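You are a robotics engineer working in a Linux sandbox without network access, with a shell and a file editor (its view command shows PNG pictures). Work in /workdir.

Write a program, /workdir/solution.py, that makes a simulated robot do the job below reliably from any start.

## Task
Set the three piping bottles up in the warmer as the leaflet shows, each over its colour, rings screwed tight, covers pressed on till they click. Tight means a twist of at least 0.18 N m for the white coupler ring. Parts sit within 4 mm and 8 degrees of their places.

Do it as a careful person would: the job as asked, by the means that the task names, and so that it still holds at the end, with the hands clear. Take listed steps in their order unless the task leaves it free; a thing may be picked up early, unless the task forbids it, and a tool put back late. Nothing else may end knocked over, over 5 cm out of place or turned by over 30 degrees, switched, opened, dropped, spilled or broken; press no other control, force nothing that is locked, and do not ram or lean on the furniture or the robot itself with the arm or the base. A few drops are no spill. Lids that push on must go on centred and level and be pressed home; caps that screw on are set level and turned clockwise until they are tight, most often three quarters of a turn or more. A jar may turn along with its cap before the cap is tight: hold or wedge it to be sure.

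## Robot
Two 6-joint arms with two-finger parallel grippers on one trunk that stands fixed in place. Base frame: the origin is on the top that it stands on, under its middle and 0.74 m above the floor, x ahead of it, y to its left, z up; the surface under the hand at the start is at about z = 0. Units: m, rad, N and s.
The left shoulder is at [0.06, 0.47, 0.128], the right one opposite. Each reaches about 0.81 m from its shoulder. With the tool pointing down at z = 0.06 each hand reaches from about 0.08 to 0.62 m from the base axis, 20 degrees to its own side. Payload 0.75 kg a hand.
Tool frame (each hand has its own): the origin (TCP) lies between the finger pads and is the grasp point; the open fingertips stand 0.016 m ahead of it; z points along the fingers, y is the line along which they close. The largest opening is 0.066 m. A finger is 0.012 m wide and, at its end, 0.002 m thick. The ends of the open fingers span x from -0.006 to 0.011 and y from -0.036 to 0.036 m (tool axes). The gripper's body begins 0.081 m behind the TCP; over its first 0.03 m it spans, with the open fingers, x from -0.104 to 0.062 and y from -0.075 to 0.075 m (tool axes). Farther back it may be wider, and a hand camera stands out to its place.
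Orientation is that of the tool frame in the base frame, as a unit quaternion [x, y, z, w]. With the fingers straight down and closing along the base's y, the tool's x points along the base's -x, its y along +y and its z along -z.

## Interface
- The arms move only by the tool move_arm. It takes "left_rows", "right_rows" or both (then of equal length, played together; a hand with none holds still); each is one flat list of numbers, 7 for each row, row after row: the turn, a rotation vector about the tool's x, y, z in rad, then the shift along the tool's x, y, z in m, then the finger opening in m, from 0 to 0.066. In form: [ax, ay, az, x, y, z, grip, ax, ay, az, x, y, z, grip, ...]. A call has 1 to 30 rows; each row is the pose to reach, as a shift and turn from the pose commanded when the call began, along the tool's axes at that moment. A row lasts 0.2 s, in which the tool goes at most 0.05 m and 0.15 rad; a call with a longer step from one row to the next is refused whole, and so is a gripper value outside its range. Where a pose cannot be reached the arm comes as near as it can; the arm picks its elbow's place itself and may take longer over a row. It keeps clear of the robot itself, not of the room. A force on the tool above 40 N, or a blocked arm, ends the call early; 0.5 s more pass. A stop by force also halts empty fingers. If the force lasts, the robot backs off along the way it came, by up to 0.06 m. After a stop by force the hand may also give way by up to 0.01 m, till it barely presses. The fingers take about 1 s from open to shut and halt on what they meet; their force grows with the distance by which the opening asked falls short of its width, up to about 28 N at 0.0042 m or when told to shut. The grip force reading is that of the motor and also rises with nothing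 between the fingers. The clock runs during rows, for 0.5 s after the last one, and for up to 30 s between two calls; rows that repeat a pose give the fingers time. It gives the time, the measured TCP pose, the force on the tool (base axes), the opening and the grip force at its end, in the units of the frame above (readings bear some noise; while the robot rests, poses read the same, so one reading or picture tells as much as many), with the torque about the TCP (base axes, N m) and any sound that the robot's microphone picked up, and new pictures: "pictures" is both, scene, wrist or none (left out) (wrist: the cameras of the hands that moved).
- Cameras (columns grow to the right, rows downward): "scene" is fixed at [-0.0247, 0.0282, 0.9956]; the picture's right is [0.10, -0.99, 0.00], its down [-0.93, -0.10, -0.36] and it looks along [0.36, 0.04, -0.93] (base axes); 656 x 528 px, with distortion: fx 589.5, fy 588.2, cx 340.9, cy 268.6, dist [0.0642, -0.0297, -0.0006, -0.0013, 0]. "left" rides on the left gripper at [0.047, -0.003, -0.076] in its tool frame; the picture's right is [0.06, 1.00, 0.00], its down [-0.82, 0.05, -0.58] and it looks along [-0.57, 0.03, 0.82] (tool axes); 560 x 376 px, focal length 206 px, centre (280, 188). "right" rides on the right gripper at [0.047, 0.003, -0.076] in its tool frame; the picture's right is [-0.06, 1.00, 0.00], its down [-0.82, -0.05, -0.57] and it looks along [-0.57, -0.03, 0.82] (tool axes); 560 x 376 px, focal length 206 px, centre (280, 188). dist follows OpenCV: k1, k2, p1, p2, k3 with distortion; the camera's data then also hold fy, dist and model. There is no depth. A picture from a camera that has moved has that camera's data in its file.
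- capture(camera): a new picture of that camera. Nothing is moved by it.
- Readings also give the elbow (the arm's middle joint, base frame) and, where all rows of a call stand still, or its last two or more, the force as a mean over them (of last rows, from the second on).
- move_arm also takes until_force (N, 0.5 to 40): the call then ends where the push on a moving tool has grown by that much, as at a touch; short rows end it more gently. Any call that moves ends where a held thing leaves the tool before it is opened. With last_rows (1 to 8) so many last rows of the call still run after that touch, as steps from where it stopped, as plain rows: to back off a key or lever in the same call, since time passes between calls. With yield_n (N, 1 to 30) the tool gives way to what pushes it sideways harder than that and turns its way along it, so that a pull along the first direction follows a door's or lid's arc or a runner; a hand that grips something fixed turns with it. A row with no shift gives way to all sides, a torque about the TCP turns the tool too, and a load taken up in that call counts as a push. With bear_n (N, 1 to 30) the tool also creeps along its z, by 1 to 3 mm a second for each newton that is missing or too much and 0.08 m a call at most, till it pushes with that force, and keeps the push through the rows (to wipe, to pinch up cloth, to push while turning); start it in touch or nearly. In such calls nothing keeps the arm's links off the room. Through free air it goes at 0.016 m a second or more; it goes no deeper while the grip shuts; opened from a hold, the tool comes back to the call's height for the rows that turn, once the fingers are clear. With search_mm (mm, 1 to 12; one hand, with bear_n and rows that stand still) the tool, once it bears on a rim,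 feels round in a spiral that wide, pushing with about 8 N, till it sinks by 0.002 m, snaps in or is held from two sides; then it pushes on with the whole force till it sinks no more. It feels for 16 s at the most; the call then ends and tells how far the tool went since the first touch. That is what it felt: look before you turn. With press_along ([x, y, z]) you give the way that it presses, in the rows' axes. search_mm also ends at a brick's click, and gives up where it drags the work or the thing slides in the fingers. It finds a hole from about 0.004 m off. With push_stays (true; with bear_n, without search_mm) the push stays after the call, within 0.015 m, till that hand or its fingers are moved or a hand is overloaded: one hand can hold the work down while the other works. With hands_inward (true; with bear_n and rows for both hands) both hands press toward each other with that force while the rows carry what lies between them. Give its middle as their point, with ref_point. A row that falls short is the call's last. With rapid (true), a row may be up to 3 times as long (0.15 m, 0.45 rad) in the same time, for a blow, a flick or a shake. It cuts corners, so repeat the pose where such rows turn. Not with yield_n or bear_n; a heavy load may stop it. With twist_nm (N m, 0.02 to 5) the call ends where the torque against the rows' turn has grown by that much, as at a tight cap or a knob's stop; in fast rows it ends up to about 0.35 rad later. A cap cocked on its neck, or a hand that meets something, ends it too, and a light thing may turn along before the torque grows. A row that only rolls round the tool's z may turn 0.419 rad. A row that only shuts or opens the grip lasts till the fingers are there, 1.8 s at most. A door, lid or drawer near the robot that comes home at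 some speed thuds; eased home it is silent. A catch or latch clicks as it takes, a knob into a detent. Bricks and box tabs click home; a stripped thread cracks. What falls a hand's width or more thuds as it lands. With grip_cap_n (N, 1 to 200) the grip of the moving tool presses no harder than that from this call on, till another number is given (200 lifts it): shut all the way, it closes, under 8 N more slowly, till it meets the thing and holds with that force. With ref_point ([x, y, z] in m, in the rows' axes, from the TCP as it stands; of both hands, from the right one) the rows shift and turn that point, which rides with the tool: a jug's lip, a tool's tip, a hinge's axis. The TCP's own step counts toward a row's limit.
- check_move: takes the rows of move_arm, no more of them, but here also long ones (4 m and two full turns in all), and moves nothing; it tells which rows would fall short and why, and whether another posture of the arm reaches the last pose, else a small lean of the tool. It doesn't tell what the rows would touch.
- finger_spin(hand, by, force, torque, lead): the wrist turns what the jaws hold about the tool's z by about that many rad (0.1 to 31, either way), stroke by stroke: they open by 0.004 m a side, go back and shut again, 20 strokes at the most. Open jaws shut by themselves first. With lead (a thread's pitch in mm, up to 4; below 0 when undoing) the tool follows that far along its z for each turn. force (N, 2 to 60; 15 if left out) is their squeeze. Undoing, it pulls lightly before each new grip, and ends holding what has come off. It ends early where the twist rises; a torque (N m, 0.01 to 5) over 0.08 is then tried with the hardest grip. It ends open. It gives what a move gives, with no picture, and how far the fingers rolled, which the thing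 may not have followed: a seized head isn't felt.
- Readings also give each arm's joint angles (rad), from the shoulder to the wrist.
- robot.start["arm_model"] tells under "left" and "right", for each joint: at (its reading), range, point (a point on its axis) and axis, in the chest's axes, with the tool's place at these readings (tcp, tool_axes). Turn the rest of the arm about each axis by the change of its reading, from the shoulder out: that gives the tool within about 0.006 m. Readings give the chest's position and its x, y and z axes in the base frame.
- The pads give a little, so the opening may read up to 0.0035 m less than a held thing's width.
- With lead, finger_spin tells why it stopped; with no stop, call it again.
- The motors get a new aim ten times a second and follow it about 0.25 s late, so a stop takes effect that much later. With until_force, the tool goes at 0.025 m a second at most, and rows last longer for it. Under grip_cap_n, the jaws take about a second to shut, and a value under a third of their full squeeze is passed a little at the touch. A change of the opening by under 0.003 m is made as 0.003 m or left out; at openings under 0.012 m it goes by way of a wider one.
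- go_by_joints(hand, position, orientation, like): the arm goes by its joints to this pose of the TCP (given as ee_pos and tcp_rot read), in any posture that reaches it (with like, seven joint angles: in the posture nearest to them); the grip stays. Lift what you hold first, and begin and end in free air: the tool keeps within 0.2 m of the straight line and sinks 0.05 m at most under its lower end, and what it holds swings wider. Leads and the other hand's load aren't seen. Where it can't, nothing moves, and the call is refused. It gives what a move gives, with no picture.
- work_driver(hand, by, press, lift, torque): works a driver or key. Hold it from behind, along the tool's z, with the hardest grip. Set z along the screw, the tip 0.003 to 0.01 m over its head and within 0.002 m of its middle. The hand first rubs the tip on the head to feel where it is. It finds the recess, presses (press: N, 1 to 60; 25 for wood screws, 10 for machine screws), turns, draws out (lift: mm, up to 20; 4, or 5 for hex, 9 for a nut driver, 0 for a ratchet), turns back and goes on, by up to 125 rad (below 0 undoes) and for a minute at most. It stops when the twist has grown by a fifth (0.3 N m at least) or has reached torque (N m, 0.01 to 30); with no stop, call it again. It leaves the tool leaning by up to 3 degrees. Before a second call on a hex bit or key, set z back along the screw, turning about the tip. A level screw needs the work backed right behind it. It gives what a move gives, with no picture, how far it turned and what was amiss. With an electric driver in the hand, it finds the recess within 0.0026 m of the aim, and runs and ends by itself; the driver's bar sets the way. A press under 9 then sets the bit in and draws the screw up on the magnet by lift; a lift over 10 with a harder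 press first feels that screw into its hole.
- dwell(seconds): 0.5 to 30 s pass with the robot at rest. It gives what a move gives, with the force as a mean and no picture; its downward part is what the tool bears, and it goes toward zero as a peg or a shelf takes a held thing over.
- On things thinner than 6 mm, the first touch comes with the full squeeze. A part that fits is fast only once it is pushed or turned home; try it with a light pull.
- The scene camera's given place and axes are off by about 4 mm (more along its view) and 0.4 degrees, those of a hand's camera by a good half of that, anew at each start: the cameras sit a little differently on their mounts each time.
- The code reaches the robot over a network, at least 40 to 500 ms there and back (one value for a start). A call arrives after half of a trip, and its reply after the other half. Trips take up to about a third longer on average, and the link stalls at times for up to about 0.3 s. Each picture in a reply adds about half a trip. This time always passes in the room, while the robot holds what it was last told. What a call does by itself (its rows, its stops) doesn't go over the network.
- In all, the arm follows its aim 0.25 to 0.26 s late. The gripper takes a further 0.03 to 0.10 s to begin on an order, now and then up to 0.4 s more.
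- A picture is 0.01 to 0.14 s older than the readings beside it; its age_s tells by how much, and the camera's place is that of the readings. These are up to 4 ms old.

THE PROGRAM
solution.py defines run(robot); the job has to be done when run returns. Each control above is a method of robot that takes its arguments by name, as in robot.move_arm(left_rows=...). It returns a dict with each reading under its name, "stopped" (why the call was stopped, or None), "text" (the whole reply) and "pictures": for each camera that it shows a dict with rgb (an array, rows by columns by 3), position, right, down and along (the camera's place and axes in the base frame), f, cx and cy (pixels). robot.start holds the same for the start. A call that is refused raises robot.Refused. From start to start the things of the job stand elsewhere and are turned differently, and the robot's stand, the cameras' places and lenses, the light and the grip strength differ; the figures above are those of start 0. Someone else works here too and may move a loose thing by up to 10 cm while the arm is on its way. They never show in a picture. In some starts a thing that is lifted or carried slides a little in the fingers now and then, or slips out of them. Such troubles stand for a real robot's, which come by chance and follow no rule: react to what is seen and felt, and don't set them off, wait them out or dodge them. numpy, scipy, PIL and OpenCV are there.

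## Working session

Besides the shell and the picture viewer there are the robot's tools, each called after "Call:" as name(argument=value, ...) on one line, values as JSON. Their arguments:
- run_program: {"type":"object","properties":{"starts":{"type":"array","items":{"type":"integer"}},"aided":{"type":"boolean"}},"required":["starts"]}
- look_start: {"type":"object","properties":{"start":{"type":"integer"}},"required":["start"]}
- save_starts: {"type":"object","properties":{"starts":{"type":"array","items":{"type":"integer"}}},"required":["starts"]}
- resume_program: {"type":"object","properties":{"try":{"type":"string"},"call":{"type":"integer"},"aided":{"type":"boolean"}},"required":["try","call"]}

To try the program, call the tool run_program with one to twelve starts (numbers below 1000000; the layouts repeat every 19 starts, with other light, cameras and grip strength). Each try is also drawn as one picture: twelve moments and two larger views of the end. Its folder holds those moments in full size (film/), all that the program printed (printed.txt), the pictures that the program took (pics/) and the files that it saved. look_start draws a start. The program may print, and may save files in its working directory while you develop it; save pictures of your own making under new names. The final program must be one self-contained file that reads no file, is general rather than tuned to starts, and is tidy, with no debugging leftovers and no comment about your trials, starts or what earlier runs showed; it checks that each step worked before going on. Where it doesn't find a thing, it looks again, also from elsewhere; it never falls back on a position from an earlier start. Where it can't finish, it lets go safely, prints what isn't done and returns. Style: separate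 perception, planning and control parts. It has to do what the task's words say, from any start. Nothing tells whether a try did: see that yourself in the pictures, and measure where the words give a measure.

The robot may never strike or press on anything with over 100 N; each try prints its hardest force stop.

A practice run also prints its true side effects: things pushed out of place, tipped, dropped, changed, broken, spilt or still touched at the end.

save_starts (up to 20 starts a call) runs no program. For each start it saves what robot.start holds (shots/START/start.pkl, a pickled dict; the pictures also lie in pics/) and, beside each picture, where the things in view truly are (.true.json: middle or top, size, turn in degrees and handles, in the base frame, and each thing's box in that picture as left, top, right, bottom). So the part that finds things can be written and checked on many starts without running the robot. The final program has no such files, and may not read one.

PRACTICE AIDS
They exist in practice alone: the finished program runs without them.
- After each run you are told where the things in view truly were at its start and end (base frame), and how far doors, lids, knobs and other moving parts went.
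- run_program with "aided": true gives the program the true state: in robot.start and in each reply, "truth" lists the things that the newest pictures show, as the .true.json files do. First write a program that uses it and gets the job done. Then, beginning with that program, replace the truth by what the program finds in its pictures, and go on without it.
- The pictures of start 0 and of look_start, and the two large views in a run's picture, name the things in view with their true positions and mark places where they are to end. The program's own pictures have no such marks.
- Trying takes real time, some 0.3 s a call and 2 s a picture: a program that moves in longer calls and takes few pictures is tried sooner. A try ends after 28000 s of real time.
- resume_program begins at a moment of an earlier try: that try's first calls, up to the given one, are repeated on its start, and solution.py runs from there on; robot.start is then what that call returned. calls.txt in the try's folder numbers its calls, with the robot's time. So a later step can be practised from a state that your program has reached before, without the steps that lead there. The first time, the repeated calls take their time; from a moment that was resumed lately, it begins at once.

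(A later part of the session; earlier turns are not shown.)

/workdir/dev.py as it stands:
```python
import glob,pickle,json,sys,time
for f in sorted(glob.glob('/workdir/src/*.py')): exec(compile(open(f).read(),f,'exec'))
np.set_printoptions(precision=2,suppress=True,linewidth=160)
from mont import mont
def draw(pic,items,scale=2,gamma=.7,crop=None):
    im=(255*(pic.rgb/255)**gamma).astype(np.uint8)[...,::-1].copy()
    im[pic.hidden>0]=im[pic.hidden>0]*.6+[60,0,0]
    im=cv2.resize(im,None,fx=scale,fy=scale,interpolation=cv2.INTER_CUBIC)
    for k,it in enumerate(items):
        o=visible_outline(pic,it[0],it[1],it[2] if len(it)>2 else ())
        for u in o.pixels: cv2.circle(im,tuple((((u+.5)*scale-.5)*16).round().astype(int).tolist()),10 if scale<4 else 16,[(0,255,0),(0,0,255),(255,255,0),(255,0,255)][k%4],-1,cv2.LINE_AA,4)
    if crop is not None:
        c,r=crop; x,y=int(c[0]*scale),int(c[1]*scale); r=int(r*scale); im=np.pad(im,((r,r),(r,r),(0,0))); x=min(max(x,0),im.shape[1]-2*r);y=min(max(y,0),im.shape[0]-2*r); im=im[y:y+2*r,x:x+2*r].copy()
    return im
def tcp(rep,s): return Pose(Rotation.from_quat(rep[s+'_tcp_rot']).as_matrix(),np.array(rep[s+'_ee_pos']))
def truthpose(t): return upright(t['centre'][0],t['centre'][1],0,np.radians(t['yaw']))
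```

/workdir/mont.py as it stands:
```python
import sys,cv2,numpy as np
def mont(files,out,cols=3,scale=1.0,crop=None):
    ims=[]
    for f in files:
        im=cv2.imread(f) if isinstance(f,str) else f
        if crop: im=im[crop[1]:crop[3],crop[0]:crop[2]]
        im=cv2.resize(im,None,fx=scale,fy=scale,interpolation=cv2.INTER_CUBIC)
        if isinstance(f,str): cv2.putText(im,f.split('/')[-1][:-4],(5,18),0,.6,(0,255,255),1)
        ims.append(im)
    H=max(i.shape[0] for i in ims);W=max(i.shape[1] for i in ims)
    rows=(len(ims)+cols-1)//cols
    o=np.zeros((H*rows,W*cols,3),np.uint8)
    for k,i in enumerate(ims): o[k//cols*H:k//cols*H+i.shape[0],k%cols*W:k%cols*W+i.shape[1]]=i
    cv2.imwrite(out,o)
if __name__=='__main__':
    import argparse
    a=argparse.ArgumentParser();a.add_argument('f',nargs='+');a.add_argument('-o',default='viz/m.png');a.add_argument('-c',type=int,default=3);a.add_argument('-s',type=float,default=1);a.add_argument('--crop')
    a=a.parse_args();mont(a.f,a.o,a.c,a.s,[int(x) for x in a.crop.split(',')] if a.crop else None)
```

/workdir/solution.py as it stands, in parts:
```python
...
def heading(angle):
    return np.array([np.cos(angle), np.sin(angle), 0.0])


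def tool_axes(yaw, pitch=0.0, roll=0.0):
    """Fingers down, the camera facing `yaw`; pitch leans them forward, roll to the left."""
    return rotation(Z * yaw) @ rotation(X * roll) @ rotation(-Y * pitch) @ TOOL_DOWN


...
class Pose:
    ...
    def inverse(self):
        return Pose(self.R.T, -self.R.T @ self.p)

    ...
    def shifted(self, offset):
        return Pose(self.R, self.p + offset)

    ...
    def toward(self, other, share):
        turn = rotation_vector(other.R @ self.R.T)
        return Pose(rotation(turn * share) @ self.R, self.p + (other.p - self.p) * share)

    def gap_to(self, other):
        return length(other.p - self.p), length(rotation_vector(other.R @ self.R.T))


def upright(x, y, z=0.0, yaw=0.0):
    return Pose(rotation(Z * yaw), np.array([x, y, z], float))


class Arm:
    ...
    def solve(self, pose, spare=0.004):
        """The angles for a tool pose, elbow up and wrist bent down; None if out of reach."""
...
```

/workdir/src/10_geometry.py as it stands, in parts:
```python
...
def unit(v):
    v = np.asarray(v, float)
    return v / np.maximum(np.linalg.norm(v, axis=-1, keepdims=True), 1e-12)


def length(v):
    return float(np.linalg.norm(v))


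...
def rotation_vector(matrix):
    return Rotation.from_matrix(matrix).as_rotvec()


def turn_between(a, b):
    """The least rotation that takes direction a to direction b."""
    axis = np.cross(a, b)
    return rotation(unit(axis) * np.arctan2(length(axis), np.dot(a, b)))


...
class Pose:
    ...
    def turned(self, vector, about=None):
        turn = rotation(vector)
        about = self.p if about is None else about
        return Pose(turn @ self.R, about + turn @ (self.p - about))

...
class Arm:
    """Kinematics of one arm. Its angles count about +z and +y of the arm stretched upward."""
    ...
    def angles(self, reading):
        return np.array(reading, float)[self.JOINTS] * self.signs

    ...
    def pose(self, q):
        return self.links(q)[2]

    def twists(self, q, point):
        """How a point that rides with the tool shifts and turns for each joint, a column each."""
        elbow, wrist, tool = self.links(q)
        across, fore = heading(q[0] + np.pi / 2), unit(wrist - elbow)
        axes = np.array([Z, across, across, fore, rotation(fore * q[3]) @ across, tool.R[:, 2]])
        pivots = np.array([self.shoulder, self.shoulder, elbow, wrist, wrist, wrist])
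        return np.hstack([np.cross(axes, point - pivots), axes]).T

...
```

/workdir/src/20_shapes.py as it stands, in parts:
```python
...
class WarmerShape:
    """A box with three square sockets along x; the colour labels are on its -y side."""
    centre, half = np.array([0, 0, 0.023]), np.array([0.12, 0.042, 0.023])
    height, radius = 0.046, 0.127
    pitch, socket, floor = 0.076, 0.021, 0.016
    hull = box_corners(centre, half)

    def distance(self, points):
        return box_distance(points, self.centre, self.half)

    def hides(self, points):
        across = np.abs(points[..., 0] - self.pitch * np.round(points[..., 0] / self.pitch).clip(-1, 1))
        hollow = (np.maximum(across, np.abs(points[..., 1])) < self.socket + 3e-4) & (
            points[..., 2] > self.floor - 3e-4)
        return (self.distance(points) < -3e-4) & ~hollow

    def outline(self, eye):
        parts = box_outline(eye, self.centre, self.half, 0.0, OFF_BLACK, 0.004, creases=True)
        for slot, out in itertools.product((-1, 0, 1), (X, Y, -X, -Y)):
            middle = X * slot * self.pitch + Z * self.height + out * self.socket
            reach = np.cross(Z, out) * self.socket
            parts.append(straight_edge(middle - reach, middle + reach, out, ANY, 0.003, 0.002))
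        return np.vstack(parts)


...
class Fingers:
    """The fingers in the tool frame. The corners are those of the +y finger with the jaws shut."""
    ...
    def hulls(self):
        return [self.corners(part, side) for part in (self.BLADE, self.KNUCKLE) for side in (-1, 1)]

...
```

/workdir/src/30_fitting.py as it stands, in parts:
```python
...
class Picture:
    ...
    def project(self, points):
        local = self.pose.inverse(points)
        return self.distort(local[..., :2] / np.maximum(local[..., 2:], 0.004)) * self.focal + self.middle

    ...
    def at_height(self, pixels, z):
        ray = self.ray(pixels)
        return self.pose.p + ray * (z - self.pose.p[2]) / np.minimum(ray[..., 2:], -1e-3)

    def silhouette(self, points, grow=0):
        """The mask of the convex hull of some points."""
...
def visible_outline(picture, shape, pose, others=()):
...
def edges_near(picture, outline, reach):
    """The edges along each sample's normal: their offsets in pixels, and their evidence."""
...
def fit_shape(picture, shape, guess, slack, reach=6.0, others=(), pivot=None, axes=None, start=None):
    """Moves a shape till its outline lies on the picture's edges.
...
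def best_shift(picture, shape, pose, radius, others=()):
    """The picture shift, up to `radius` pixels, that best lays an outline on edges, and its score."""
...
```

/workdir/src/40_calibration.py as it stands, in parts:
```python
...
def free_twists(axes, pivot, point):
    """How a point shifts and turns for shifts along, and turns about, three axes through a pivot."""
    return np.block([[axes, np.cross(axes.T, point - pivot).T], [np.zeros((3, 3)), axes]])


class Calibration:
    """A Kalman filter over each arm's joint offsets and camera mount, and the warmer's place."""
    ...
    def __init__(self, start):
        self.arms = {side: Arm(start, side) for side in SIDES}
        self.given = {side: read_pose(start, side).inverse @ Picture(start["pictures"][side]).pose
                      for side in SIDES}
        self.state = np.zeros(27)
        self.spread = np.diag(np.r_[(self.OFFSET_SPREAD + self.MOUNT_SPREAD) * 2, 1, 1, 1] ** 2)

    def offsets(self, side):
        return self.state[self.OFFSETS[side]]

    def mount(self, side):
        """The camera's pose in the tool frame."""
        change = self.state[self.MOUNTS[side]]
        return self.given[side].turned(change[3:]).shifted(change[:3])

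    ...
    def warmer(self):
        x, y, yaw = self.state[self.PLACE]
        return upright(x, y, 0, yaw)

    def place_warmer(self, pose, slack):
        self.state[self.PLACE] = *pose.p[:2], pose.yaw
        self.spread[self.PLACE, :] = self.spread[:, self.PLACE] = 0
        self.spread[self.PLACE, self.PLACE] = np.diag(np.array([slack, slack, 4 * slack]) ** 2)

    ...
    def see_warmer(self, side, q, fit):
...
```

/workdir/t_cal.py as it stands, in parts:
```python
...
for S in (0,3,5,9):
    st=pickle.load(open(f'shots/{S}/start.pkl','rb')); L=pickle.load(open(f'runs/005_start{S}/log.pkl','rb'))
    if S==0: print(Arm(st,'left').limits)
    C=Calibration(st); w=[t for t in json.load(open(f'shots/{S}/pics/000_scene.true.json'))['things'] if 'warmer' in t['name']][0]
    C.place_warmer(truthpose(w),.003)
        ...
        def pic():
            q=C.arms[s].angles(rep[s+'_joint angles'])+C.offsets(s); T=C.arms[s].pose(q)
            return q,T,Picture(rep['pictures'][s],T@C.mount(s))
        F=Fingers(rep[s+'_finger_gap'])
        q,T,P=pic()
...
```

```bash
cd /workdir; cat > t_w.py <<'E'
from dev import *
ims=[];R={}
for S in (0,3,5,9):
    st=pickle.load(open(f'shots/{S}/start.pkl','rb')); L=pickle.load(open(f'runs/005_start{S}/log.pkl','rb'))
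    C=Calibration(st); w=[t for t in json.load(open(f'shots/{S}/pics/000_scene.true.json'))['things'] if 'warmer' in t['name']][0]
    C.place_warmer(truthpose(w),.003)
    for e in L:
        s=e['side']; rep=e['rep']
        if s not in rep['pictures'] or e['tag']!='cal': continue
        q=C.arms[s].angles(rep[s+'_joint angles'])+C.offsets(s); T=C.arms[s].pose(q); P=Picture(rep['pictures'][s],T@C.mount(s))
        F=Fingers(rep[s+'_finger_gap'])
        for h in F.hulls(): P.hidden|=P.silhouette(T(h),4)
        W=C.warmer
        sh,sc=best_shift(P,WARMER,W,25)
        u=P.project(W(WARMER.centre)); Rr=turn_between(unit(P.ray(u)),unit(P.ray(u+sh)))
        g=W.turned(rotation_vector(Rr),P.pose.p)
        f=fit_shape(P,WARMER,g,[.01]*3+[.06]*3,reach=8)
        if f.score>.6 and C.see_warmer(s,q,f):
            d=length(P.pose.p-W(WARMER.centre))
            ims.append((d,P,f.pose,S))
ims.sort(key=lambda a:a[0])
pickle.dump([(d,P.rgb.astype(np.uint8),P.pose.R,P.pose.p,P.hidden,W.R,W.p,S) for d,P,W,S in ims],open('wviews.pkl','wb'))
out=[]
for d,P,W,S in [ims[0],ims[3]]:
    out.append(draw(P,[(WARMER,W)],scale=4,gamma=.5,crop=(P.project(W(WARMER.centre)),130)))
mont(out,'viz/m.png',2,.8)
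# residual per edge group in mm
for d,P,W,S in ims:
    o=visible_outline(P,WARMER,W); off,ev=edges_near(P,o,3)
    k=(ev*(np.abs(off)<2)).argmax(1); r=off[np.arange(len(k)),k]; e=ev[np.arange(len(k)),k]
    dist=np.linalg.norm(W(o.points)-P.pose.p,axis=1)
    for p,ri,ei,di in zip(o.points,r,e,dist):
        if ei<.3 or abs(ri)>2: continue
        key=('top' if p[2]>.0455 else 'bot' if p[2]<.0005 else 'ver', round(p[0]*1e3) if abs(abs(p[0])-.12)<1e-4 or abs(p[1])<.0205 else None, round(p[1]*1e3) if abs(abs(p[1])-.042)<1e-4 or abs(abs(p[1])-.021)<1e-4 else None)
        R.setdefault(key,[]).append(ri*di/206*1e3)
for k in sorted(R,key=str):
    if len(R[k])>60: print(k,len(R[k]),np.median(R[k]).round(2),np.std(R[k]).round(2))
E
python3 t_w.py
```

```text
('bot', -120, None) 122 0.31 0.45
('bot', 120, None) 213 0.01 0.48
('bot', None, -42) 2190 -0.08 0.84
('bot', None, 42) 1439 -0.17 0.52
('top', -120, None) 1700 0.34 0.39
('top', -21, None) 1415 0.1 0.38
('top', -55, None) 1379 0.67 0.7
('top', -97, None) 1268 -0.51 0.35
('top', 120, None) 1635 0.38 0.34
('top', 21, None) 1411 0.12 0.43
('top', 55, None) 1394 0.66 0.54
('top', 97, None) 1184 -0.5 0.31
('top', None, -21) 4137 0.03 0.44
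('top', None, -42) 6245 0.0 0.61
('top', None, 21) 4128 0.05 0.36
('top', None, 42) 6158 0.01 0.49
('ver', -120, -42) 324 -0.07 0.51
('ver', -120, 42) 325 0.12 0.52
('ver', 120, -42) 370 -0.11 0.35
('ver', 120, 42) 256 0.23 0.45
```

View /workdir/viz/m.png

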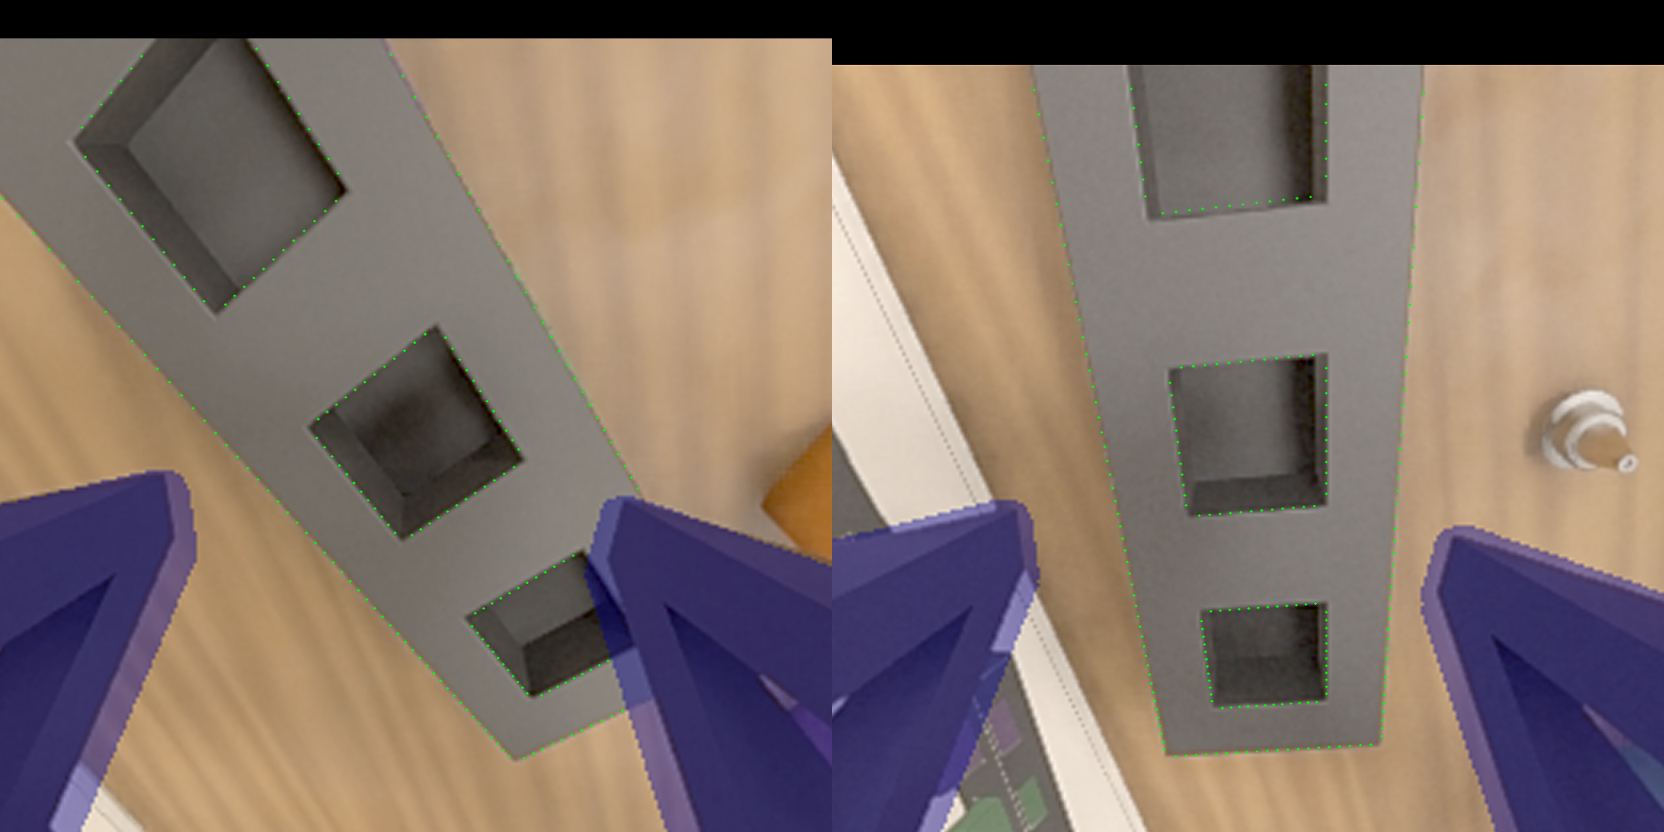

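```bash
cd /workdir; sed -i 's/pitch, socket, floor = 0.076, 0.021, 0.016/pitch, socket, floor = 0.075, 0.021, 0.016/' src/20_shapes.py; python3 t_w.py; python3 t_cal.py 1 | grep -v float | tail -20;  python3 t_cal.py 0 | tail -24
```

```text
('bot', -120, None) 122 0.22 0.45
('bot', 120, None) 213 -0.06 0.49
('bot', None, -42) 2177 -0.14 0.8
('bot', None, 42) 1386 -0.23 0.53
('top', -120, None) 1709 -0.04 0.35
('top', -21, None) 1427 0.02 0.37
('top', -54, None) 1422 -0.01 0.53
('top', -96, None) 1286 0.14 0.44
('top', 120, None) 1634 0.01 0.38
('top', 21, None) 1423 0.08 0.4
('top', 54, None) 1425 -0.03 0.46
('top', 96, None) 1191 0.09 0.3
('top', None, -21) 4182 -0.01 0.42
('top', None, -42) 6275 -0.06 0.62
('top', None, 21) 4175 0.0 0.36
('top', None, 42) 6212 -0.04 0.47
('ver', -120, -42) 323 -0.21 0.44
('ver', -120, 42) 324 0.01 0.49
('ver', 120, -42) 369 -0.28 0.31
('ver', 120, 42) 245 0.05 0.42
chi2 [  2.   2.   1.   8.   4.   2.   5.   4.   4.   8.   3.   2.   2.   2.   8.   4.   2.   7.   2.   1. 137.   1.   5.   3.  15.   4.   6.  11.   6.   3.]
rms [0.76 0.73 0.59 4.31 7.3  1.95]
[-14.52   1.25  -6.25  17.7   -5.84   2.52   0.03  -0.86  -2.55   1.15   1.96  -0.56]
[ 11.42  -0.32  -1.42 -45.98  20.7    1.91  -0.89  -0.43  -3.49  -4.04   9.09   2.8 ]
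sd [1.57 1.72 2.47 0.95 1.45 3.   0.19 0.23 0.22 0.84 0.85 1.61]
chi2 [ 4.  8.  5. 17.  5.  2. 10.  8.  3.  8.  8.  4.  5.  2.  3.  4. 11.  7.  6.  1. 13.  4.  7.  4.  5.  2. 11.  4.  9. 11.]
rms [0.77 0.97 0.66 6.85 7.49 2.82]
[-17.78  -2.92   3.69  57.89  26.62 -17.19  -1.85   2.54   1.1    0.8   -3.44  -1.95]
[ 10.06  -4.29  -1.56 -15.87  19.57 -36.7    0.85  -1.35  -1.85  -0.82   3.4    0.66]
sd [1.64 1.35 1.79 0.83 1.29 2.59 0.18 0.22 0.21 0.83 0.82 1.54]
chi2 [ 5.  6.  3.  2.  4.  4.  2.  2.  3.  1.  2.  4.  2.  6.  6.  2.  1.  1.  1.  6.  1.  8.  2.  3. 10. 12. 24. 20.  9.  9.]
rms [0.6  0.8  0.54 3.69 5.91 1.82]
[-17.17  -0.39  -0.03  36.88 -35.64  11.29  -3.46   1.28   1.44  -3.39   1.98  -0.86]
[ 12.87  -4.54  -3.43 -40.6  -19.48   7.78  -0.91  -1.38   1.02  -0.3    0.72   0.55]
sd [1.55 1.61 2.24 1.16 1.32 3.44 0.18 0.22 0.22 0.84 0.86 1.71]
chi2 [ 0.  1.  2.  0.  6.  2.  3.  2.  4.  2.  3.  5.  2.  5.  5. 13.  3.  3.  5.  7.  8.  4.  6.  8. 10. 20.  9. 11.  8.  2.]
rms [1.   0.81 0.75 4.21 5.39 1.96]
[-0.38 -2.94  2.73  7.97 -2.14 15.72 -1.76  0.05 -2.56  1.31 -0.76 -1.17]
[-20.88  -3.25   2.57  37.56  13.91 -27.24   0.35  -2.88   1.13  -0.7   -1.36   2.06]
sd [1.69 1.42 2.03 0.84 1.38 2.86 0.18 0.23 0.22 0.83 0.79 1.54]
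0 []
chi2 [  1.   1.   2.   7.   3.   2.   2.   4.   3.   5.   3.   1.   2.   3.   8.   3.   2.   5.   1.   1. 145.   1.   6.   3.  15.   3.   4.   9.   7.   2.]
rms [0.66 0.54 0.58 4.25 6.8  1.84]
[-16.67   3.85  -6.69  17.94  -5.84  -0.22   0.46  -0.92  -3.65   0.95   0.32   0.21]
[ 12.16   2.49  -2.16 -47.4   21.38   6.04  -0.65  -0.13  -5.1   -4.37   6.23   0.36]
sd [2.37 1.91 2.48 0.97 1.49 5.59 0.31 0.39 0.48 1.08 1.09 4.83]
3 []
chi2 [ 3.  8.  3. 17.  5.  2.  8.  7.  3.  4.  6.  2.  3.  1.  1.  1.  5.  4.  4.  0. 10.  3.  6.  3.  4.  3.  2.  4.  3.  5.]
rms [0.58 0.93 0.61 6.47 5.73 2.89]
[-18.85  -1.84   5.37  58.81  24.59 -17.18  -1.21   2.47   0.26   0.63  -5.81  -1.56]
[ 12.57   2.12  -4.47 -17.54  17.81 -31.57   1.14  -0.65  -4.52   0.93   0.46  -1.94]
sd [1.83 1.41 1.84 0.84 1.36 5.34 0.27 0.38 0.36 1.08 1.02 4.83]
5 []
chi2 [ 4.  4.  2.  2.  3.  1.  2.  0.  2.  1.  2.  2.  2.  3.  2.  4.  1.  1.  1.  6.  0.  7.  2.  3.  5.  7. 10.  9.  2.  5.]
rms [0.48 0.7  0.54 3.46 6.15 1.54]
[-20.87   3.05  -0.45  36.5  -36.59   6.01  -2.97   1.41   0.06  -2.66   0.32   0.2 ]
[ 16.72   2.34  -5.83 -43.29 -17.93  11.52   0.18  -0.69  -2.34   1.76  -5.22   0.71]
sd [1.75 1.81 2.26 1.17 1.38 5.68 0.28 0.35 0.45 1.04 1.07 4.83]
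9 []
chi2 [1. 1. 1. 1. 5. 1. 3. 3. 5. 2. 3. 3. 2. 2. 3. 7. 1. 1. 3. 5. 7. 5. 4. 3. 2. 8. 5. 6. 4. 1.]
rms [0.81 0.69 0.78 4.24 3.99 2.16]
[-0.99  0.85  2.24  8.67 -3.42 14.58 -1.46  0.46 -4.17  1.86 -2.37  0.88]
[-19.18   3.49  -0.68  36.12  13.78 -22.38   1.45  -3.07  -0.88  -0.25  -6.68  -0.94]
sd [1.81 1.61 2.06 0.86 1.44 5.55 0.27 0.41 0.46 1.14 0.97 4.83]
```

```bash
cd /workdir; cat > exp/ctl1.py <<'E'

import pickle, time
np.set_printoptions(precision=1,suppress=True,linewidth=160)
DEAD_BAND = np.array([4.5, 15, 11, 4.3, 5, 4.3]) * 1e-3
LOG=[]
OUT=open('log.txt','w')
def log(*a): print(*a,file=OUT,flush=True)
def save(): pickle.dump(LOG,open('log.pkl','wb'))
class Hand:
    def __init__(self, robot, side, cal):
        self.robot, self.side, self.cal = robot, side, cal
        self.arm = cal.arms[side]
        self.grip = 0.066
        self.read(robot.start)
        self.command = self.raw.copy()
    def read(self, reply):
        self.reply = reply
        self.raw = self.arm.angles(reply[self.side + "_joint angles"])
        self.gap = reply[self.side+'_finger_gap']
        self.shot = reply['pictures'].get(self.side)
    @property
    def q(self): return self.raw+self.cal.offsets(self.side)
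    @property
    def pose(self): return self.arm.pose(self.q)
    def picture(self):
        if self.shot is None:
            self.shot=self.robot.capture(camera=self.side)['pictures'][self.side]
        P=Picture(self.shot,self.pose@self.cal.mount(self.side))
        return P
    def masked(self):
        P=self.picture()
        for h in Fingers(self.gap).hulls(): P.hidden|=P.silhouette(self.pose(h),3)
        return P
    def note(self,tag,**kw):
        r=self.reply; s=self.side
        LOG.append(dict(side=s,tag=tag,rep=r,q=self.q,command=self.command.copy(),raw=self.raw,state=self.cal.state.copy(),mount=(self.cal.mount(s).R,self.cal.mount(s).p),**kw))
        log(len(LOG)-1,tag,s[0],'t=%.1f'%r['clock'],self.pose.p*1e3,'lag',((self.command-self.raw)*1e3).round(),'F',r[s+'_contact_force'],'T',r[s+'_ft_torque'],'gap',self.gap,r[s+'_finger_force'],r['stopped'] or '',{k:v for k,v in r.items() if 'sound' in k or 'heard' in k} or '')
    def send(self, commands, grip=None, tag='', **options):
        self.grip = self.grip if grip is None else grip
        commands=list(commands)
        while commands:
            part, commands = commands[:30], commands[30:]
            begin = self.arm.pose(self.command).inverse
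            rows=[]
            for c in part:
                row = begin @ self.arm.pose(c)
                rows += [*rotation_vector(row.R), *row.p, self.grip]
            reply = self.robot.move_arm(**{self.side + "_rows": [float(v) for v in rows]}, **({k:v for k,v in options.items() if k!='pictures'} if commands else options))
            self.read(reply); self.command=c.copy()
            self.note(tag)
            if reply['stopped']: break
        return reply
    def anchor(self):
        self.command=self.raw+np.clip(self.command-self.raw,-DEAD_BAND,DEAD_BAND)
    def play(self, path, **kw):
        off=self.cal.offsets(self.side); lag=self.command-self.raw; before=self.q; C=[]
        for q in path:
            step=q-before; lag=np.where(np.abs(step)>.0008,np.sign(step)*DEAD_BAND,lag); C.append(q-off+lag); before=q
        r=self.send(C,**kw); self.anchor(); return r
    def joints(self, q, hold=0, **kw):
        n=2
        while True:
            path=[self.q+(q-self.q)*s for s in np.linspace(0,1,n+1)]
            P=[self.arm.pose(x) for x in path]
            g=np.array([a.gap_to(b) for a,b in zip(P,P[1:])]).max(0)
            if g[0]<.075 and g[1]<.22: break
            n+=1
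        return self.play(path[1:]+[q]*hold,rapid=True,**kw)
    def go(self, pose, **kw): return self.joints(self.arm.solve(pose), **kw)
    def line(self, pose, step=.02, hold=0, **kw):
        P=self.pose
        d,a=P.gap_to(pose); n=max(1,int(np.ceil(max(d/step,a/.08))))
        path=[self.arm.solve(P.toward(pose,(i+1)/n),.001) for i in range(n)]
        return self.play(path+[path[-1]]*hold, **kw)
    def park(h,**kw):
        sg=1 if h.side=='left' else -1
        h.joints(h.arm.solve(Pose(tool_axes(sg*1.2),h.arm.shoulder*[1,1,0]+heading(sg*1.2)*.28+Z*.28)),tag='park',**kw)
def find(P,shape,g,radius,slack,reach=6,others=()):
    sh,sc=best_shift(P,shape,g,radius,others)
    u=P.project(g(Z*shape.height/2)); R=turn_between(unit(P.ray(u)),unit(P.ray(u+sh)))
    if shape is WARMER: g2=g.turned(rotation_vector(R),P.pose.p)
    else: g2=g.shifted(P.at_height(u+sh,g(Z*shape.height/2)[2])-g(Z*shape.height/2))
    return fit_shape(P,shape,g2,slack,reach=reach,others=others)
def see_fingers(h):
    P=h.picture(); T=h.pose
    f=fit_shape(P,Fingers(h.gap),T,[.003]*3+[.006]*3,reach=10,pivot=P.pose.p)
    G=free_twists(np.eye(3),T.p,P.pose.p); f.information=G.T@f.information@G
    if f.score>.6: h.cal.see_fingers(h.side,h.q,f)
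def see_warmer(h,radius=25,learn=True):
    f=find(h.masked(),WARMER,h.cal.warmer,radius,[.01]*3+[.06]*3,8)
    if f.score>.5 and learn: h.cal.see_warmer(h.side,h.q,f); log('warmer',round(f.score,2),h.cal.last[0]*1e3,h.cal.last[1].round(1))
    return f
def setup(robot,sides=('left',),N=8):
    truth=robot.start['truth']; w=[t for t in truth if 'warmer' in t['name']][0]; lf=[t for t in truth if 'leaf' in t['name']][0]
    cal=Calibration(robot.start); cal.place_warmer(upright(*w['centre'][:2],0,np.radians(w['yaw'])),.001)
    H={s:Hand(robot,s,cal) for s in SIDES}
    rng=np.random.default_rng(1)
    for h in H.values(): h.park(pictures='both'); see_fingers(h)
    for s in sides:
        h=H[s]; Q=[]
        for g in (.04,.066): h.play([h.q]*3,grip=g,pictures='wrist',tag='gap'); see_fingers(h)
        for _ in range(5000):
            R=tool_axes(rng.uniform(-np.pi,np.pi),rng.choice([0,0,-.25,.4,.7]),rng.choice([0,0,0,.25,-.25]))
            look=R@unit([-.25,0,.95]); p=np.array(w['centre'])-look*rng.uniform(.2,.34)-R@[.047,0,-.075]
            if p[2]<.15: continue
            T=Pose(R,p); q=h.arm.solve(T,.01)
            if q is None or abs(q[5])>2.6 or q[4]<.3: continue
            C=T(list(itertools.product([-.11,.07],[-.08,.08],[-.2,-.08]))); C=np.vstack([C,T([0,0,.02])])
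            if (C[:,0]-.5*C[:,2]).max()>lf['centre'][0]-.15 or np.hypot(C[:,0],C[:,1]).min()<.13 or C[:,2].min()<.13: continue
            Q.append(q)
            if len(Q)==N: break
        Q.sort(key=lambda q:q[5])
        q=Q[0].copy(); q[1]-=.3; h.joints(q,tag='via')
        for q in Q: h.joints(q,pictures='wrist',tag='cal',hold=1); see_warmer(h)
        q=h.q.copy(); q[1]-=.3; h.joints(q,tag='via')
        if s!=sides[-1]: h.park()
    return cal,H
E
cat > exp/e4.py <<'E'

def run(robot):
  try:
    cal,H=setup(robot); h=H['left']; rng=np.random.default_rng(2)
    W=cal.warmer; v=W.p-h.arm.shoulder; yaw=np.arctan2(v[1],v[0])
    T=Pose(tool_axes(yaw),W.p+Z*.13-heading(yaw)*.03)
    h.go(T.shifted(Z*.04),tag='go'); h.line(T,pictures='wrist'); see_warmer(h)
    def true():
        f=see_warmer(h,6,False); return (cal.warmer@f.pose.inverse@h.pose)(Z*.06)
    def rad(d): return np.array([d@heading(yaw),d@heading(yaw+np.pi/2),d[2]])*1e3
    def dq(d):
        P=h.pose; return h.arm.solve(P.shifted(d),0)-h.arm.solve(P,0)
    s=np.sign(dq(-Z*.01)+[1e-3,0,0,1e-3,0,1e-3]); D=DEAD_BAND
    def V1(c): return [c-s*(2*D+.004)]*2+[c-s*.002,c,c]
    def V2(c): return [c+s*D*k for k in (-1.6,-1.6,1.4,1.4,-1.2,-1.2,1,-.9,.7,-.5,0,0)]
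    def V3(c): return [c]*3
    for name,V in (('V1',V1),('V2',V2)):
        h.send(V(h.command-(s*D if name=='V2' else 0)),pictures='wrist',tag=name); p=true()
        for k in range(8):
            d=rng.uniform(-.003,.003,3)*[1,1,.3]
            h.send(V(h.command+dq(d)),pictures='wrist',tag=name); p2=true(); print(name,'err',rad(p2-p-d),end=' '); p=p2
            if k%2:
                c=h.command.copy(); e=dq(-Z*.012); ff=s*D*[0,1,1,0,1,0] if name=='V2' else 0
                h.send([c+ff+e*x for x in (.25,.5,.75,1,1)],pictures='wrist',tag='down'); print('down',rad(true()-p+Z*.012),end=' ')
                h.send([c]+V(c),pictures='wrist',tag=name); p2=true(); print('back',rad(p2-p)); p=p2
            else:
                h.read(robot.dwell(seconds=2)); p2=true(); print('creep',rad(p2-p))
    h.line(T.shifted(Z*.1))
  finally: save()
E
cat > mk.sh <<'E'
#!/bin/bash
cd /workdir; cat src/*.py "$@" > solution.py; python3 -m py_compile solution.py
E
chmod +x mk.sh; ./mk.sh exp/ctl1.py exp/e4.py
```

```text
(no output)
```

Call:
run_program(starts=[3,5], aided=true)

```text
start 3: the program ran to its end; ended at 140 s after 67 calls; force stops 0; side effects: none; picture: runs/006_start3/film.png
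truly, at the start (base frame, m): melt warmer middle [0.262, 0.115, 0.023], turned 162.0 degrees; orange piping bottle middle [0.358, 0.26, 0.046], turned 154.0 degrees; steel piping tip middle [0.288, -0.315, 0.021], turned -35.0 degrees; green piping bottle middle [0.342, -0.04, 0.046], turned -38.0 degrees; steel piping tip middle [0.516, -0.148, 0.021], turned -45.0 degrees; purple piping bottle middle [0.485, 0.087, 0.046], turned 91.0 degrees; steel piping tip middle [0.403, -0.081, 0.021], turned -6.0 degrees; white coupler ring middle [0.295, -0.246, 0.008], turned -116.0 degrees; black tip cover middle [0.222, -0.152, 0.01], turned -112.0 degrees; white coupler ring middle [0.219, -0.056, 0.008], turned -157.0 degrees; black tip cover middle [0.443, -0.01, 0.01], turned 172.0 degrees; white coupler ring middle [0.076, -0.079, 0.008], turned 68.0 degrees; black tip cover middle [0.32, -0.178, 0.01], turned 32.0 degrees; nozzle block middle [0.41, -0.21, 0.007], turned -90.0 degrees; leaflet middle [0.646, 0.14, 0.133], turned -98.0 degrees
truly, at the end (base frame, m): melt warmer middle [0.262, 0.115, 0.023], turned 162.0 degrees; orange piping bottle middle [0.358, 0.26, 0.046], turned 154.0 degrees; steel piping tip middle [0.288, -0.315, 0.021], turned -35.0 degrees; green piping bottle middle [0.342, -0.04, 0.046], turned -38.0 degrees; steel piping tip middle [0.516, -0.148, 0.021], turned -45.0 degrees; purple piping bottle middle [0.485, 0.087, 0.046], turned 91.0 degrees; steel piping tip middle [0.403, -0.081, 0.021], turned -6.0 degrees; white coupler ring middle [0.295, -0.246, 0.008], turned -116.0 degrees; black tip cover middle [0.222, -0.152, 0.01], turned -112.0 degrees; white coupler ring middle [0.219, -0.056, 0.008], turned -157.0 degrees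; black tip cover middle [0.443, -0.01, 0.01], turned 172.0 degrees; white coupler ring middle [0.076, -0.079, 0.008], turned 68.0 degrees; black tip cover middle [0.32, -0.178, 0.01], turned 32.0 degrees; leaflet middle [0.646, 0.14, 0.133], turned -98.0 degrees; nozzle block middle [0.41, -0.21, 0.007], turned -90.0 degrees
V1 err [-0.4  0.3  1. ] creep [-0.9  0.5 -1.7]
V1 err [-0.8 -0.1 -1.5] down [0.9 1.4 0.9] back [ 0.8 -0.5  0.4]
V1 err [ 0.6 -0.2 -0.5] creep [-0.5  0.3 -0.7]
V1 err [-0.7  1.9  1.7] down [0.2 0.1 0. ] back [ 0.7 -1.2 -1.3]
V1 err [-0.   0.5 -0.3] creep [-0.5  0.4 -1.2]
V1 err [-0.  -0.7  1.1] down [ 0.6  1.  -0.7] back [ 0.5 -0.2 -0.1]
V1 err [-0.5  2.3  0.4] creep [-1.4  0.  -1.5]
V1 err [-0.6 -1.  -0.9] down [ 0.1 -0.   0.1] back [-0.2 -0.7  0.1]
V2 err [ 0.4  1.2 -0.4] creep [-0.3  0.1 -0.5]
V2 err [-0.4 -0.1 -0.6] down [-2.6 -0.3 -4.1] back [-0.1 -0.1  0.9]
V2 err [-0.1 -0.6 -0.7] creep [-0.2  0.  -0.2]
V2 err [ 0.5 -0.5  0.2] down [-3.   0.3 -3.9] back [-1.2  1.5  0.8]
V2 err [-0.6 -0.8 -2. ] creep [0.2 0.  0.3]
V2 err [ 0.3 -0.4  2.2] down [-0.2 -0.2 -5.5] back [ 1.4 -0.7 -2.1]
V2 err [0.5 1.4 0.6] creep [-0.5  0.  -0.5]
V2 err [-2.1 -1.  -0.8] down [-1.2 -0.3 -4.2] back [2.  1.2 1.4]

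start 5: the program ran to its end; ended at 134 s after 67 calls; force stops 0; side effects: none; picture: runs/006_start5/film.png
truly, at the start (base frame, m): melt warmer middle [0.322, 0.076, 0.023], turned -74.0 degrees; orange piping bottle middle [0.196, 0.153, 0.046], turned -47.0 degrees; steel piping tip middle [0.084, -0.082, 0.021], turned 156.0 degrees; green piping bottle middle [0.436, -0.087, 0.046], turned 88.0 degrees; steel piping tip middle [0.297, -0.347, 0.021], turned 2.0 degrees; purple piping bottle middle [0.193, 0.264, 0.046], turned -153.0 degrees; steel piping tip middle [0.11, 0.04, 0.021], turned 0.0 degrees; white coupler ring middle [0.217, -0.285, 0.008], turned -97.0 degrees; black tip cover middle [0.082, 0.09, 0.01], turned 152.0 degrees; white coupler ring middle [0.296, -0.191, 0.008], turned -54.0 degrees; black tip cover middle [0.157, -0.143, 0.01], turned -116.0 degrees; white coupler ring middle [0.475, -0.297, 0.008], turned 15.0 degrees; black tip cover middle [0.129, -0.264, 0.01], turned -81.0 degrees; nozzle block middle [0.36, -0.21, 0.007], turned -90.0 degrees; leaflet middle [0.629, 0.189, 0.133], turned -90.0 degrees
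truly, at the end (base frame, m): melt warmer middle [0.322, 0.076, 0.023], turned -74.0 degrees; orange piping bottle middle [0.196, 0.153, 0.046], turned -47.0 degrees; steel piping tip middle [0.084, -0.082, 0.021], turned 156.0 degrees; green piping bottle middle [0.436, -0.087, 0.046], turned 88.0 degrees; steel piping tip middle [0.297, -0.347, 0.021], turned 2.0 degrees; purple piping bottle middle [0.193, 0.264, 0.046], turned -153.0 degrees; steel piping tip middle [0.11, 0.04, 0.021], turned 0.0 degrees; white coupler ring middle [0.217, -0.285, 0.008], turned -97.0 degrees; black tip cover middle [0.082, 0.09, 0.01], turned 152.0 degrees; white coupler ring middle [0.296, -0.191, 0.008], turned -54.0 degrees; black tip cover middle [0.157, -0.143, 0.01], turned -116.0 degrees; white coupler ring middle [0.475, -0.297, 0.008], turned 15.0 degrees; black tip cover middle [0.129, -0.264, 0.01], turned -81.0 degrees; leaflet middle [0.629, 0.189, 0.133], turned -90.0 degrees; nozzle block middle [0.36, -0.21, 0.007], turned -90.0 degrees
V1 err [-0.5  0.6 -0.4] creep [-0.4  0.1 -0.7]
V1 err [ 0.1 -1.  -3. ] down [-0.5  1.1  3.6] back [-0.5  1.9  1.4]
V1 err [0.3 0.8 0.8] creep [-0.4  0.1 -0.8]
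V1 err [-0.4 -0.6 -0.3] down [0.2 0.1 1.3] back [-0.4 -0.4 -0.5]
V1 err [ 0.3 -0.9  1.2] creep [-0.4  0.1 -0.6]
V1 err [ 1.1  0.9 -1. ] down [-0.3  0.2  2.6] back [-0.2 -0.8  1.6]
V1 err [-0.3  1.6  0.2] creep [-0.4  0.1 -0.7]
V1 err [-0.6 -1.2  1.2] down [ 0.3  0.6 -1.5] back [ 1.3 -0.2 -1.5]
V2 err [ 0.2 -0.  -0. ] creep [-0.2 -0.  -0. ]
V2 err [-0.5  0.7 -2.9] down [-2.6 -0.6  0.8] back [ 0.  -1.6  0.7]
V2 err [-1.2 -0.   3.7] creep [-0.4 -0.  -0.3]
V2 err [-0.1 -1.9 -1.9] down [-1.2  1.3 -2.5] back [0.8 2.2 1.3]
V2 err [-0.4  1.6 -0.9] creep [-0.  -0.   0.2]
V2 err [-1.9 -1.1  2.1] down [-0.3  0.2 -4.8] back [ 1.3 -2.6  0.5]
V2 err [-1.   0.8  0.3] creep [ 0.4 -0.   0.1]
V2 err [ 2.   1.  -2.7] down [-2.6  0.2 -3.7] back [-1.4 -0.9 -2.5]
```

```bash
cd /workdir; grep -v '^warmer' runs/006_start5/log.txt | sed -n '14,60p' | cut -c1-150; grep '^warmer' runs/006_start5/log.txt
```

```text
13 via l t=28.4 [316.8 108.5 344.1] lag [ -3. -10.   1.   1. -11.  -1.] F [0.9, -0.3, 0.4] T [-0.05, 0.03, -0.04] gap 0.0659 0.0  
14 go l t=31.5 [307.1  96.9 166.9] lag [-0.  2. 20. -2. -7. -6.] F [0.6, -1.5, 1.6] T [0.07, 0.08, -0.01] gap 0.0659 0.2  
15  l t=32.5 [305.6  99.7 124.1] lag [ 6.  8.  1. -2.  3.  1.] F [-0.2, -0.6, 2.9] T [0.14, 0.03, -0.02] gap 0.0659 0.1  
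16 V1 l t=34.1 [304.9  98.4 124.6] lag [4. 8. 3. 4. 3. 5.] F [0.7, -0.2, 2.3] T [0.07, 0.14, 0.05] gap 0.0659 0.1  
17 V1 l t=35.8 [304.6  98.1 125.2] lag [1. 8. 3. 4. 3. 3.] F [0.9, -1.7, 1.3] T [0.07, 0.1, -0.01] gap 0.0659 0.0  
18 V1 l t=40.3 [300.8  98.1 121.9] lag [ 4.  3. -2.  4.  8.  4.] F [-0.7, 3.4, -0.1] T [-0.11, -0.08, 0.0] gap 0.0659 0.1  
19 down l t=42.0 [302.   98.8 113.8] lag [ 1.  8.  4.  4. -0.  1.] F [1.2, -1.0, 2.8] T [0.11, 0.09, 0.0] gap 0.0659 0.1  
20 V1 l t=43.9 [302.2  99.2 123.6] lag [ 1.  7. -2.  2.  7.  0.] F [0.1, -1.8, 2.9] T [0.09, 0.15, -0.03] gap 0.0659 0.0  
21 V1 l t=45.5 [301.1  96.8 123.9] lag [-0.  7.  0.  2.  5. -0.] F [0.3, -1.3, 2.1] T [0.1, 0.12, 0.01] gap 0.0659 0.1  
22 V1 l t=50.0 [301.   97.8 122.7] lag [-0. 10. -7.  4.  9. -0.] F [-0.4, -1.1, 2.4] T [0.07, 0.12, 0.0] gap 0.0659 0.1  
23 down l t=51.7 [301.7  96.8 112.1] lag [-0.  5.  7.  3. -4.  0.] F [1.2, -1.1, 1.4] T [0.11, 0.12, 0.01] gap 0.0659 0.1  
24 V1 l t=53.6 [301.2  97.3 122.6] lag [ 2.  5.  0. -0.  2.  5.] F [-1.4, 1.5, 0.4] T [-0.07, -0.03, 0.03] gap 0.0659 0.1  
25 V1 l t=55.3 [299.9  97.7 123.6] lag [ 4.  9. -1. -0.  4.  7.] F [0.2, -0.1, 1.8] T [0.08, 0.08, 0.03] gap 0.0659 0.0  
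26 V1 l t=59.8 [301.8  99.8 123.1] lag [2. 4. 3. 2. 4. 3.] F [-0.3, -0.3, 1.4] T [-0.07, -0.05, 0.01] gap 0.0659 0.0  
27 down l t=61.5 [302.4 100.5 113.8] lag [ 0.  8.  8.  2. -4.  2.] F [0.2, -0.6, 1.8] T [0.12, 0.05, -0.02] gap 0.0659 0.1  
28 V1 l t=63.3 [302.  100.  124.1] lag [0. 5. 5. 5. 1. 1.] F [0.3, -0.9, 1.6] T [0.09, 0.13, -0.01] gap 0.0659 0.0  
29 V1 l t=65.0 [301.3  98.9 124.2] lag [ 1.  7.  5.  2. -1. -0.] F [-0.4, -1.7, 2.3] T [0.09, 0.13, 0.02] gap 0.0659 0.0  
30 V1 l t=69.5 [301.  101.5 126.2] lag [-0.  9.  6.  5. -5.  1.] F [-0.6, -0.3, 1.6] T [0.02, 0.04, 0.01] gap 0.0659 0.0  
31 down l t=71.1 [301.4 101.3 112.3] lag [-0.  6.  4.  4. -0.  0.] F [0.8, -1.4, 1.9] T [0.09, 0.11, 0.03] gap 0.0659 0.0  
32 V1 l t=73.0 [301.2  99.9 124.4] lag [2. 5. 6. 4. 2. 1.] F [-0.1, 0.0, 1.4] T [0.06, 0.14, -0.02] gap 0.0659 0.2  
33 V2 l t=76.1 [301.4  98.1 127.9] lag [ -1. -10.   7.  -1.  -1.   1.] F [-0.1, 0.5, -1.4] T [-0.09, -0.11, 0.02] gap 0.0659 0.0  
34 V2 l t=79.2 [300.9 100.9 127.5] lag [ -4. -12.   9.   2.  -3.  -2.] F [2.3, -2.0, -0.3] T [-0.1, -0.01, 0.0] gap 0.0659 0.1  
35 V2 l t=85.1 [302.3  99.  124.5] lag [ -2. -13.   3.  -3.   4.   1.] F [2.2, -2.6, -0.2] T [-0.13, 0.0, 0.02] gap 0.0659 0.1  
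36 down l t=86.7 [300.5 101.1 113.2] lag [-2.  8.  6. -1. -5. -1.] F [0.3, -0.9, 2.0] T [0.14, 0.06, -0.02] gap 0.0659 0.0  
37 V2 l t=90.0 [301.   98.2 125. ] lag [ -0. -12.   3.   0.   4.   3.] F [3.2, -5.2, 0.3] T [0.1, 0.15, 0.0] gap 0.0659 0.1  
38 V2 l t=93.1 [298.3 102.  128.7] lag [ 0. -1. -3. -1.  2. -2.] F [2.7, -3.4, 1.0] T [0.17, 0.05, -0.02] gap 0.0659 0.0  
39 V2 l t=98.9 [299.  101.4 127.1] lag [ 4. -6.  1.  0.  0.  0.] F [1.0, -2.4, 0.3] T [0.05, 0.11, -0.02] gap 0.0659 0.0  
40 down l t=100.6 [299.2 102.8 112.5] lag [ 2.  5.  9.  0. -6.  2.] F [0.0, -0.4, 1.6] T [0.09, 0.07, -0.04] gap 0.0659 0.0  
41 V2 l t=103.9 [300.9 102.  128.2] lag [ 0. -6.  5. -1. -3.  0.] F [1.0, -2.4, 0.3] T [-0.07, -0.12, -0.02] gap 0.0659 0.1  
42 V2 l t=107.0 [302.  103.4 127.6] lag [-2. -8.  3. -3. -1. -1.] F [1.0, -1.4, -0.7] T [-0.1, -0.04, 0.02] gap 0.0659 0.2  
43 V2 l t=112.8 [300.5 107.1 130.6] lag [-4.  2. -3.  2. -1. -3.] F [-1.0, 2.1, -0.4] T [0.07, 0.05, 0.04] gap 0.0659 0.0  
44 down l t=114.6 [300.7 106.8 114.1] lag [-4.  8.  6.  2. -2. -2.] F [1.1, -0.5, 3.1] T [0.13, 0.1, 0.01] gap 0.0659 0.0  
45 V2 l t=117.9 [298.6 104.4 130.4] lag [ 3. -5.  7.  2. -8.  2.] F [-0.1, 0.0, 0.6] T [0.15, 0.11, -0.02] gap 0.0659 0.0  
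46 V2 l t=121.0 [300.6 106.  131.4] lag [ 2.  2. -1.  0. -5.  0.] F [-2.0, 4.0, -1.6] T [-0.06, -0.03, 0.03] gap 0.0659 0.0  
47 V2 l t=126.8 [301.6 104.9 128.2] lag [ 0. -8.  5. -1. -2. -1.] F [0.7, -3.2, -0.4] T [0.15, 0.02, -0.02] gap 0.0659 0.0  
48 down l t=128.5 [300.4 106.7 112.4] lag [ 0.  4.  7. -1. -5. -3.] F [0.8, -1.1, 2.5] T [0.11, 0.1, 0.03] gap 0.0659 0.1  
49 V2 l t=131.8 [300.1 105.3 125.9] lag [ 2. -8. -3.  0.  3.  4.] F [1.2, -1.3, -0.5] T [-0.13, -0.07, -0.03] gap 0.0659 0.0  
50  l t=133.7 [309.3 100.5 226.8] lag [ -3.  11. -16.   3.   8.  -1.] F [-3.7, 6.6, -2.5] T [-0.04, -0.1, 0.01] gap 0.0659 0.0  
warmer 0.91 [-6.5  8.4 -4.7  1.8 54.7 31.9] 5.9
warmer 0.88 [ 0.2  2.1  1.3  6.6 -1.8  3. ] 3.7
warmer 0.86 [-0.  -0.1 -2.5  5.6 -5.8  1.3] 7.8
warmer 0.83 [ 0.5 -1.5 -0.7 -1.6 -1.3  2.4] 4.9
warmer 0.82 [-0.5 -2.5  0.7 -2.6  2.6 -4.2] 7.5
warmer 0.91 [ 0.4  0.8  0.1 -2.   2.5  2.5] 1.6
warmer 0.88 [-0.1  0.3  0.3 -1.7  1.3 -0.1] 0.5
warmer 0.73 [  3.3   0.4   1.8   5.1 -49.9   4.9] 56.7
warmer 0.93 [-0.3  0.8  0.2  3.1 11.9  1.2] 4.1
```

```bash
cd /workdir; cat > t_tau.py <<'E'
from dev import *
import matplotlib; matplotlib.use('Agg'); import matplotlib.pyplot as plt
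fig,ax=plt.subplots(2,6,figsize=(18,6))
for r,S in enumerate((3,5)):
    st=pickle.load(open(f'shots/{S}/start.pkl','rb')); L=pickle.load(open(f'runs/006_start{S}/log.pkl','rb')); A=Arm(st,'left')
    D=[]
    for e in L:
        if e['tag'] not in('V1','V2','down'): continue
        rep=e['rep']; q=e['raw']; J=A.twists(q,A.pose(q).p); W=np.r_[rep.get('left_mean force',rep['left_contact_force']),rep['left_ft_torque']]
        D.append(np.r_[(e['command']-q)*1e3,-J.T@W,['V1','V2','down'].index(e['tag'])])
    D=np.array(D)
    for j in range(6): ax[r,j].scatter(D[:,j],D[:,6+j],c=D[:,12],cmap='brg'); ax[r,j].grid()
plt.tight_layout(); plt.savefig('viz/m.png',dpi=80)
print(L[20]['rep']['text'])
E
python3 t_tau.py
```

```text
Traceback (most recent call last):
  File "/workdir/t_tau.py", line 2, in <module>
    import matplotlib; matplotlib.use('Agg'); import matplotlib.pyplot as plt
    ^^^^^^^^^^^^^^^^^
ModuleNotFoundError: No module named 'matplotlib'
```

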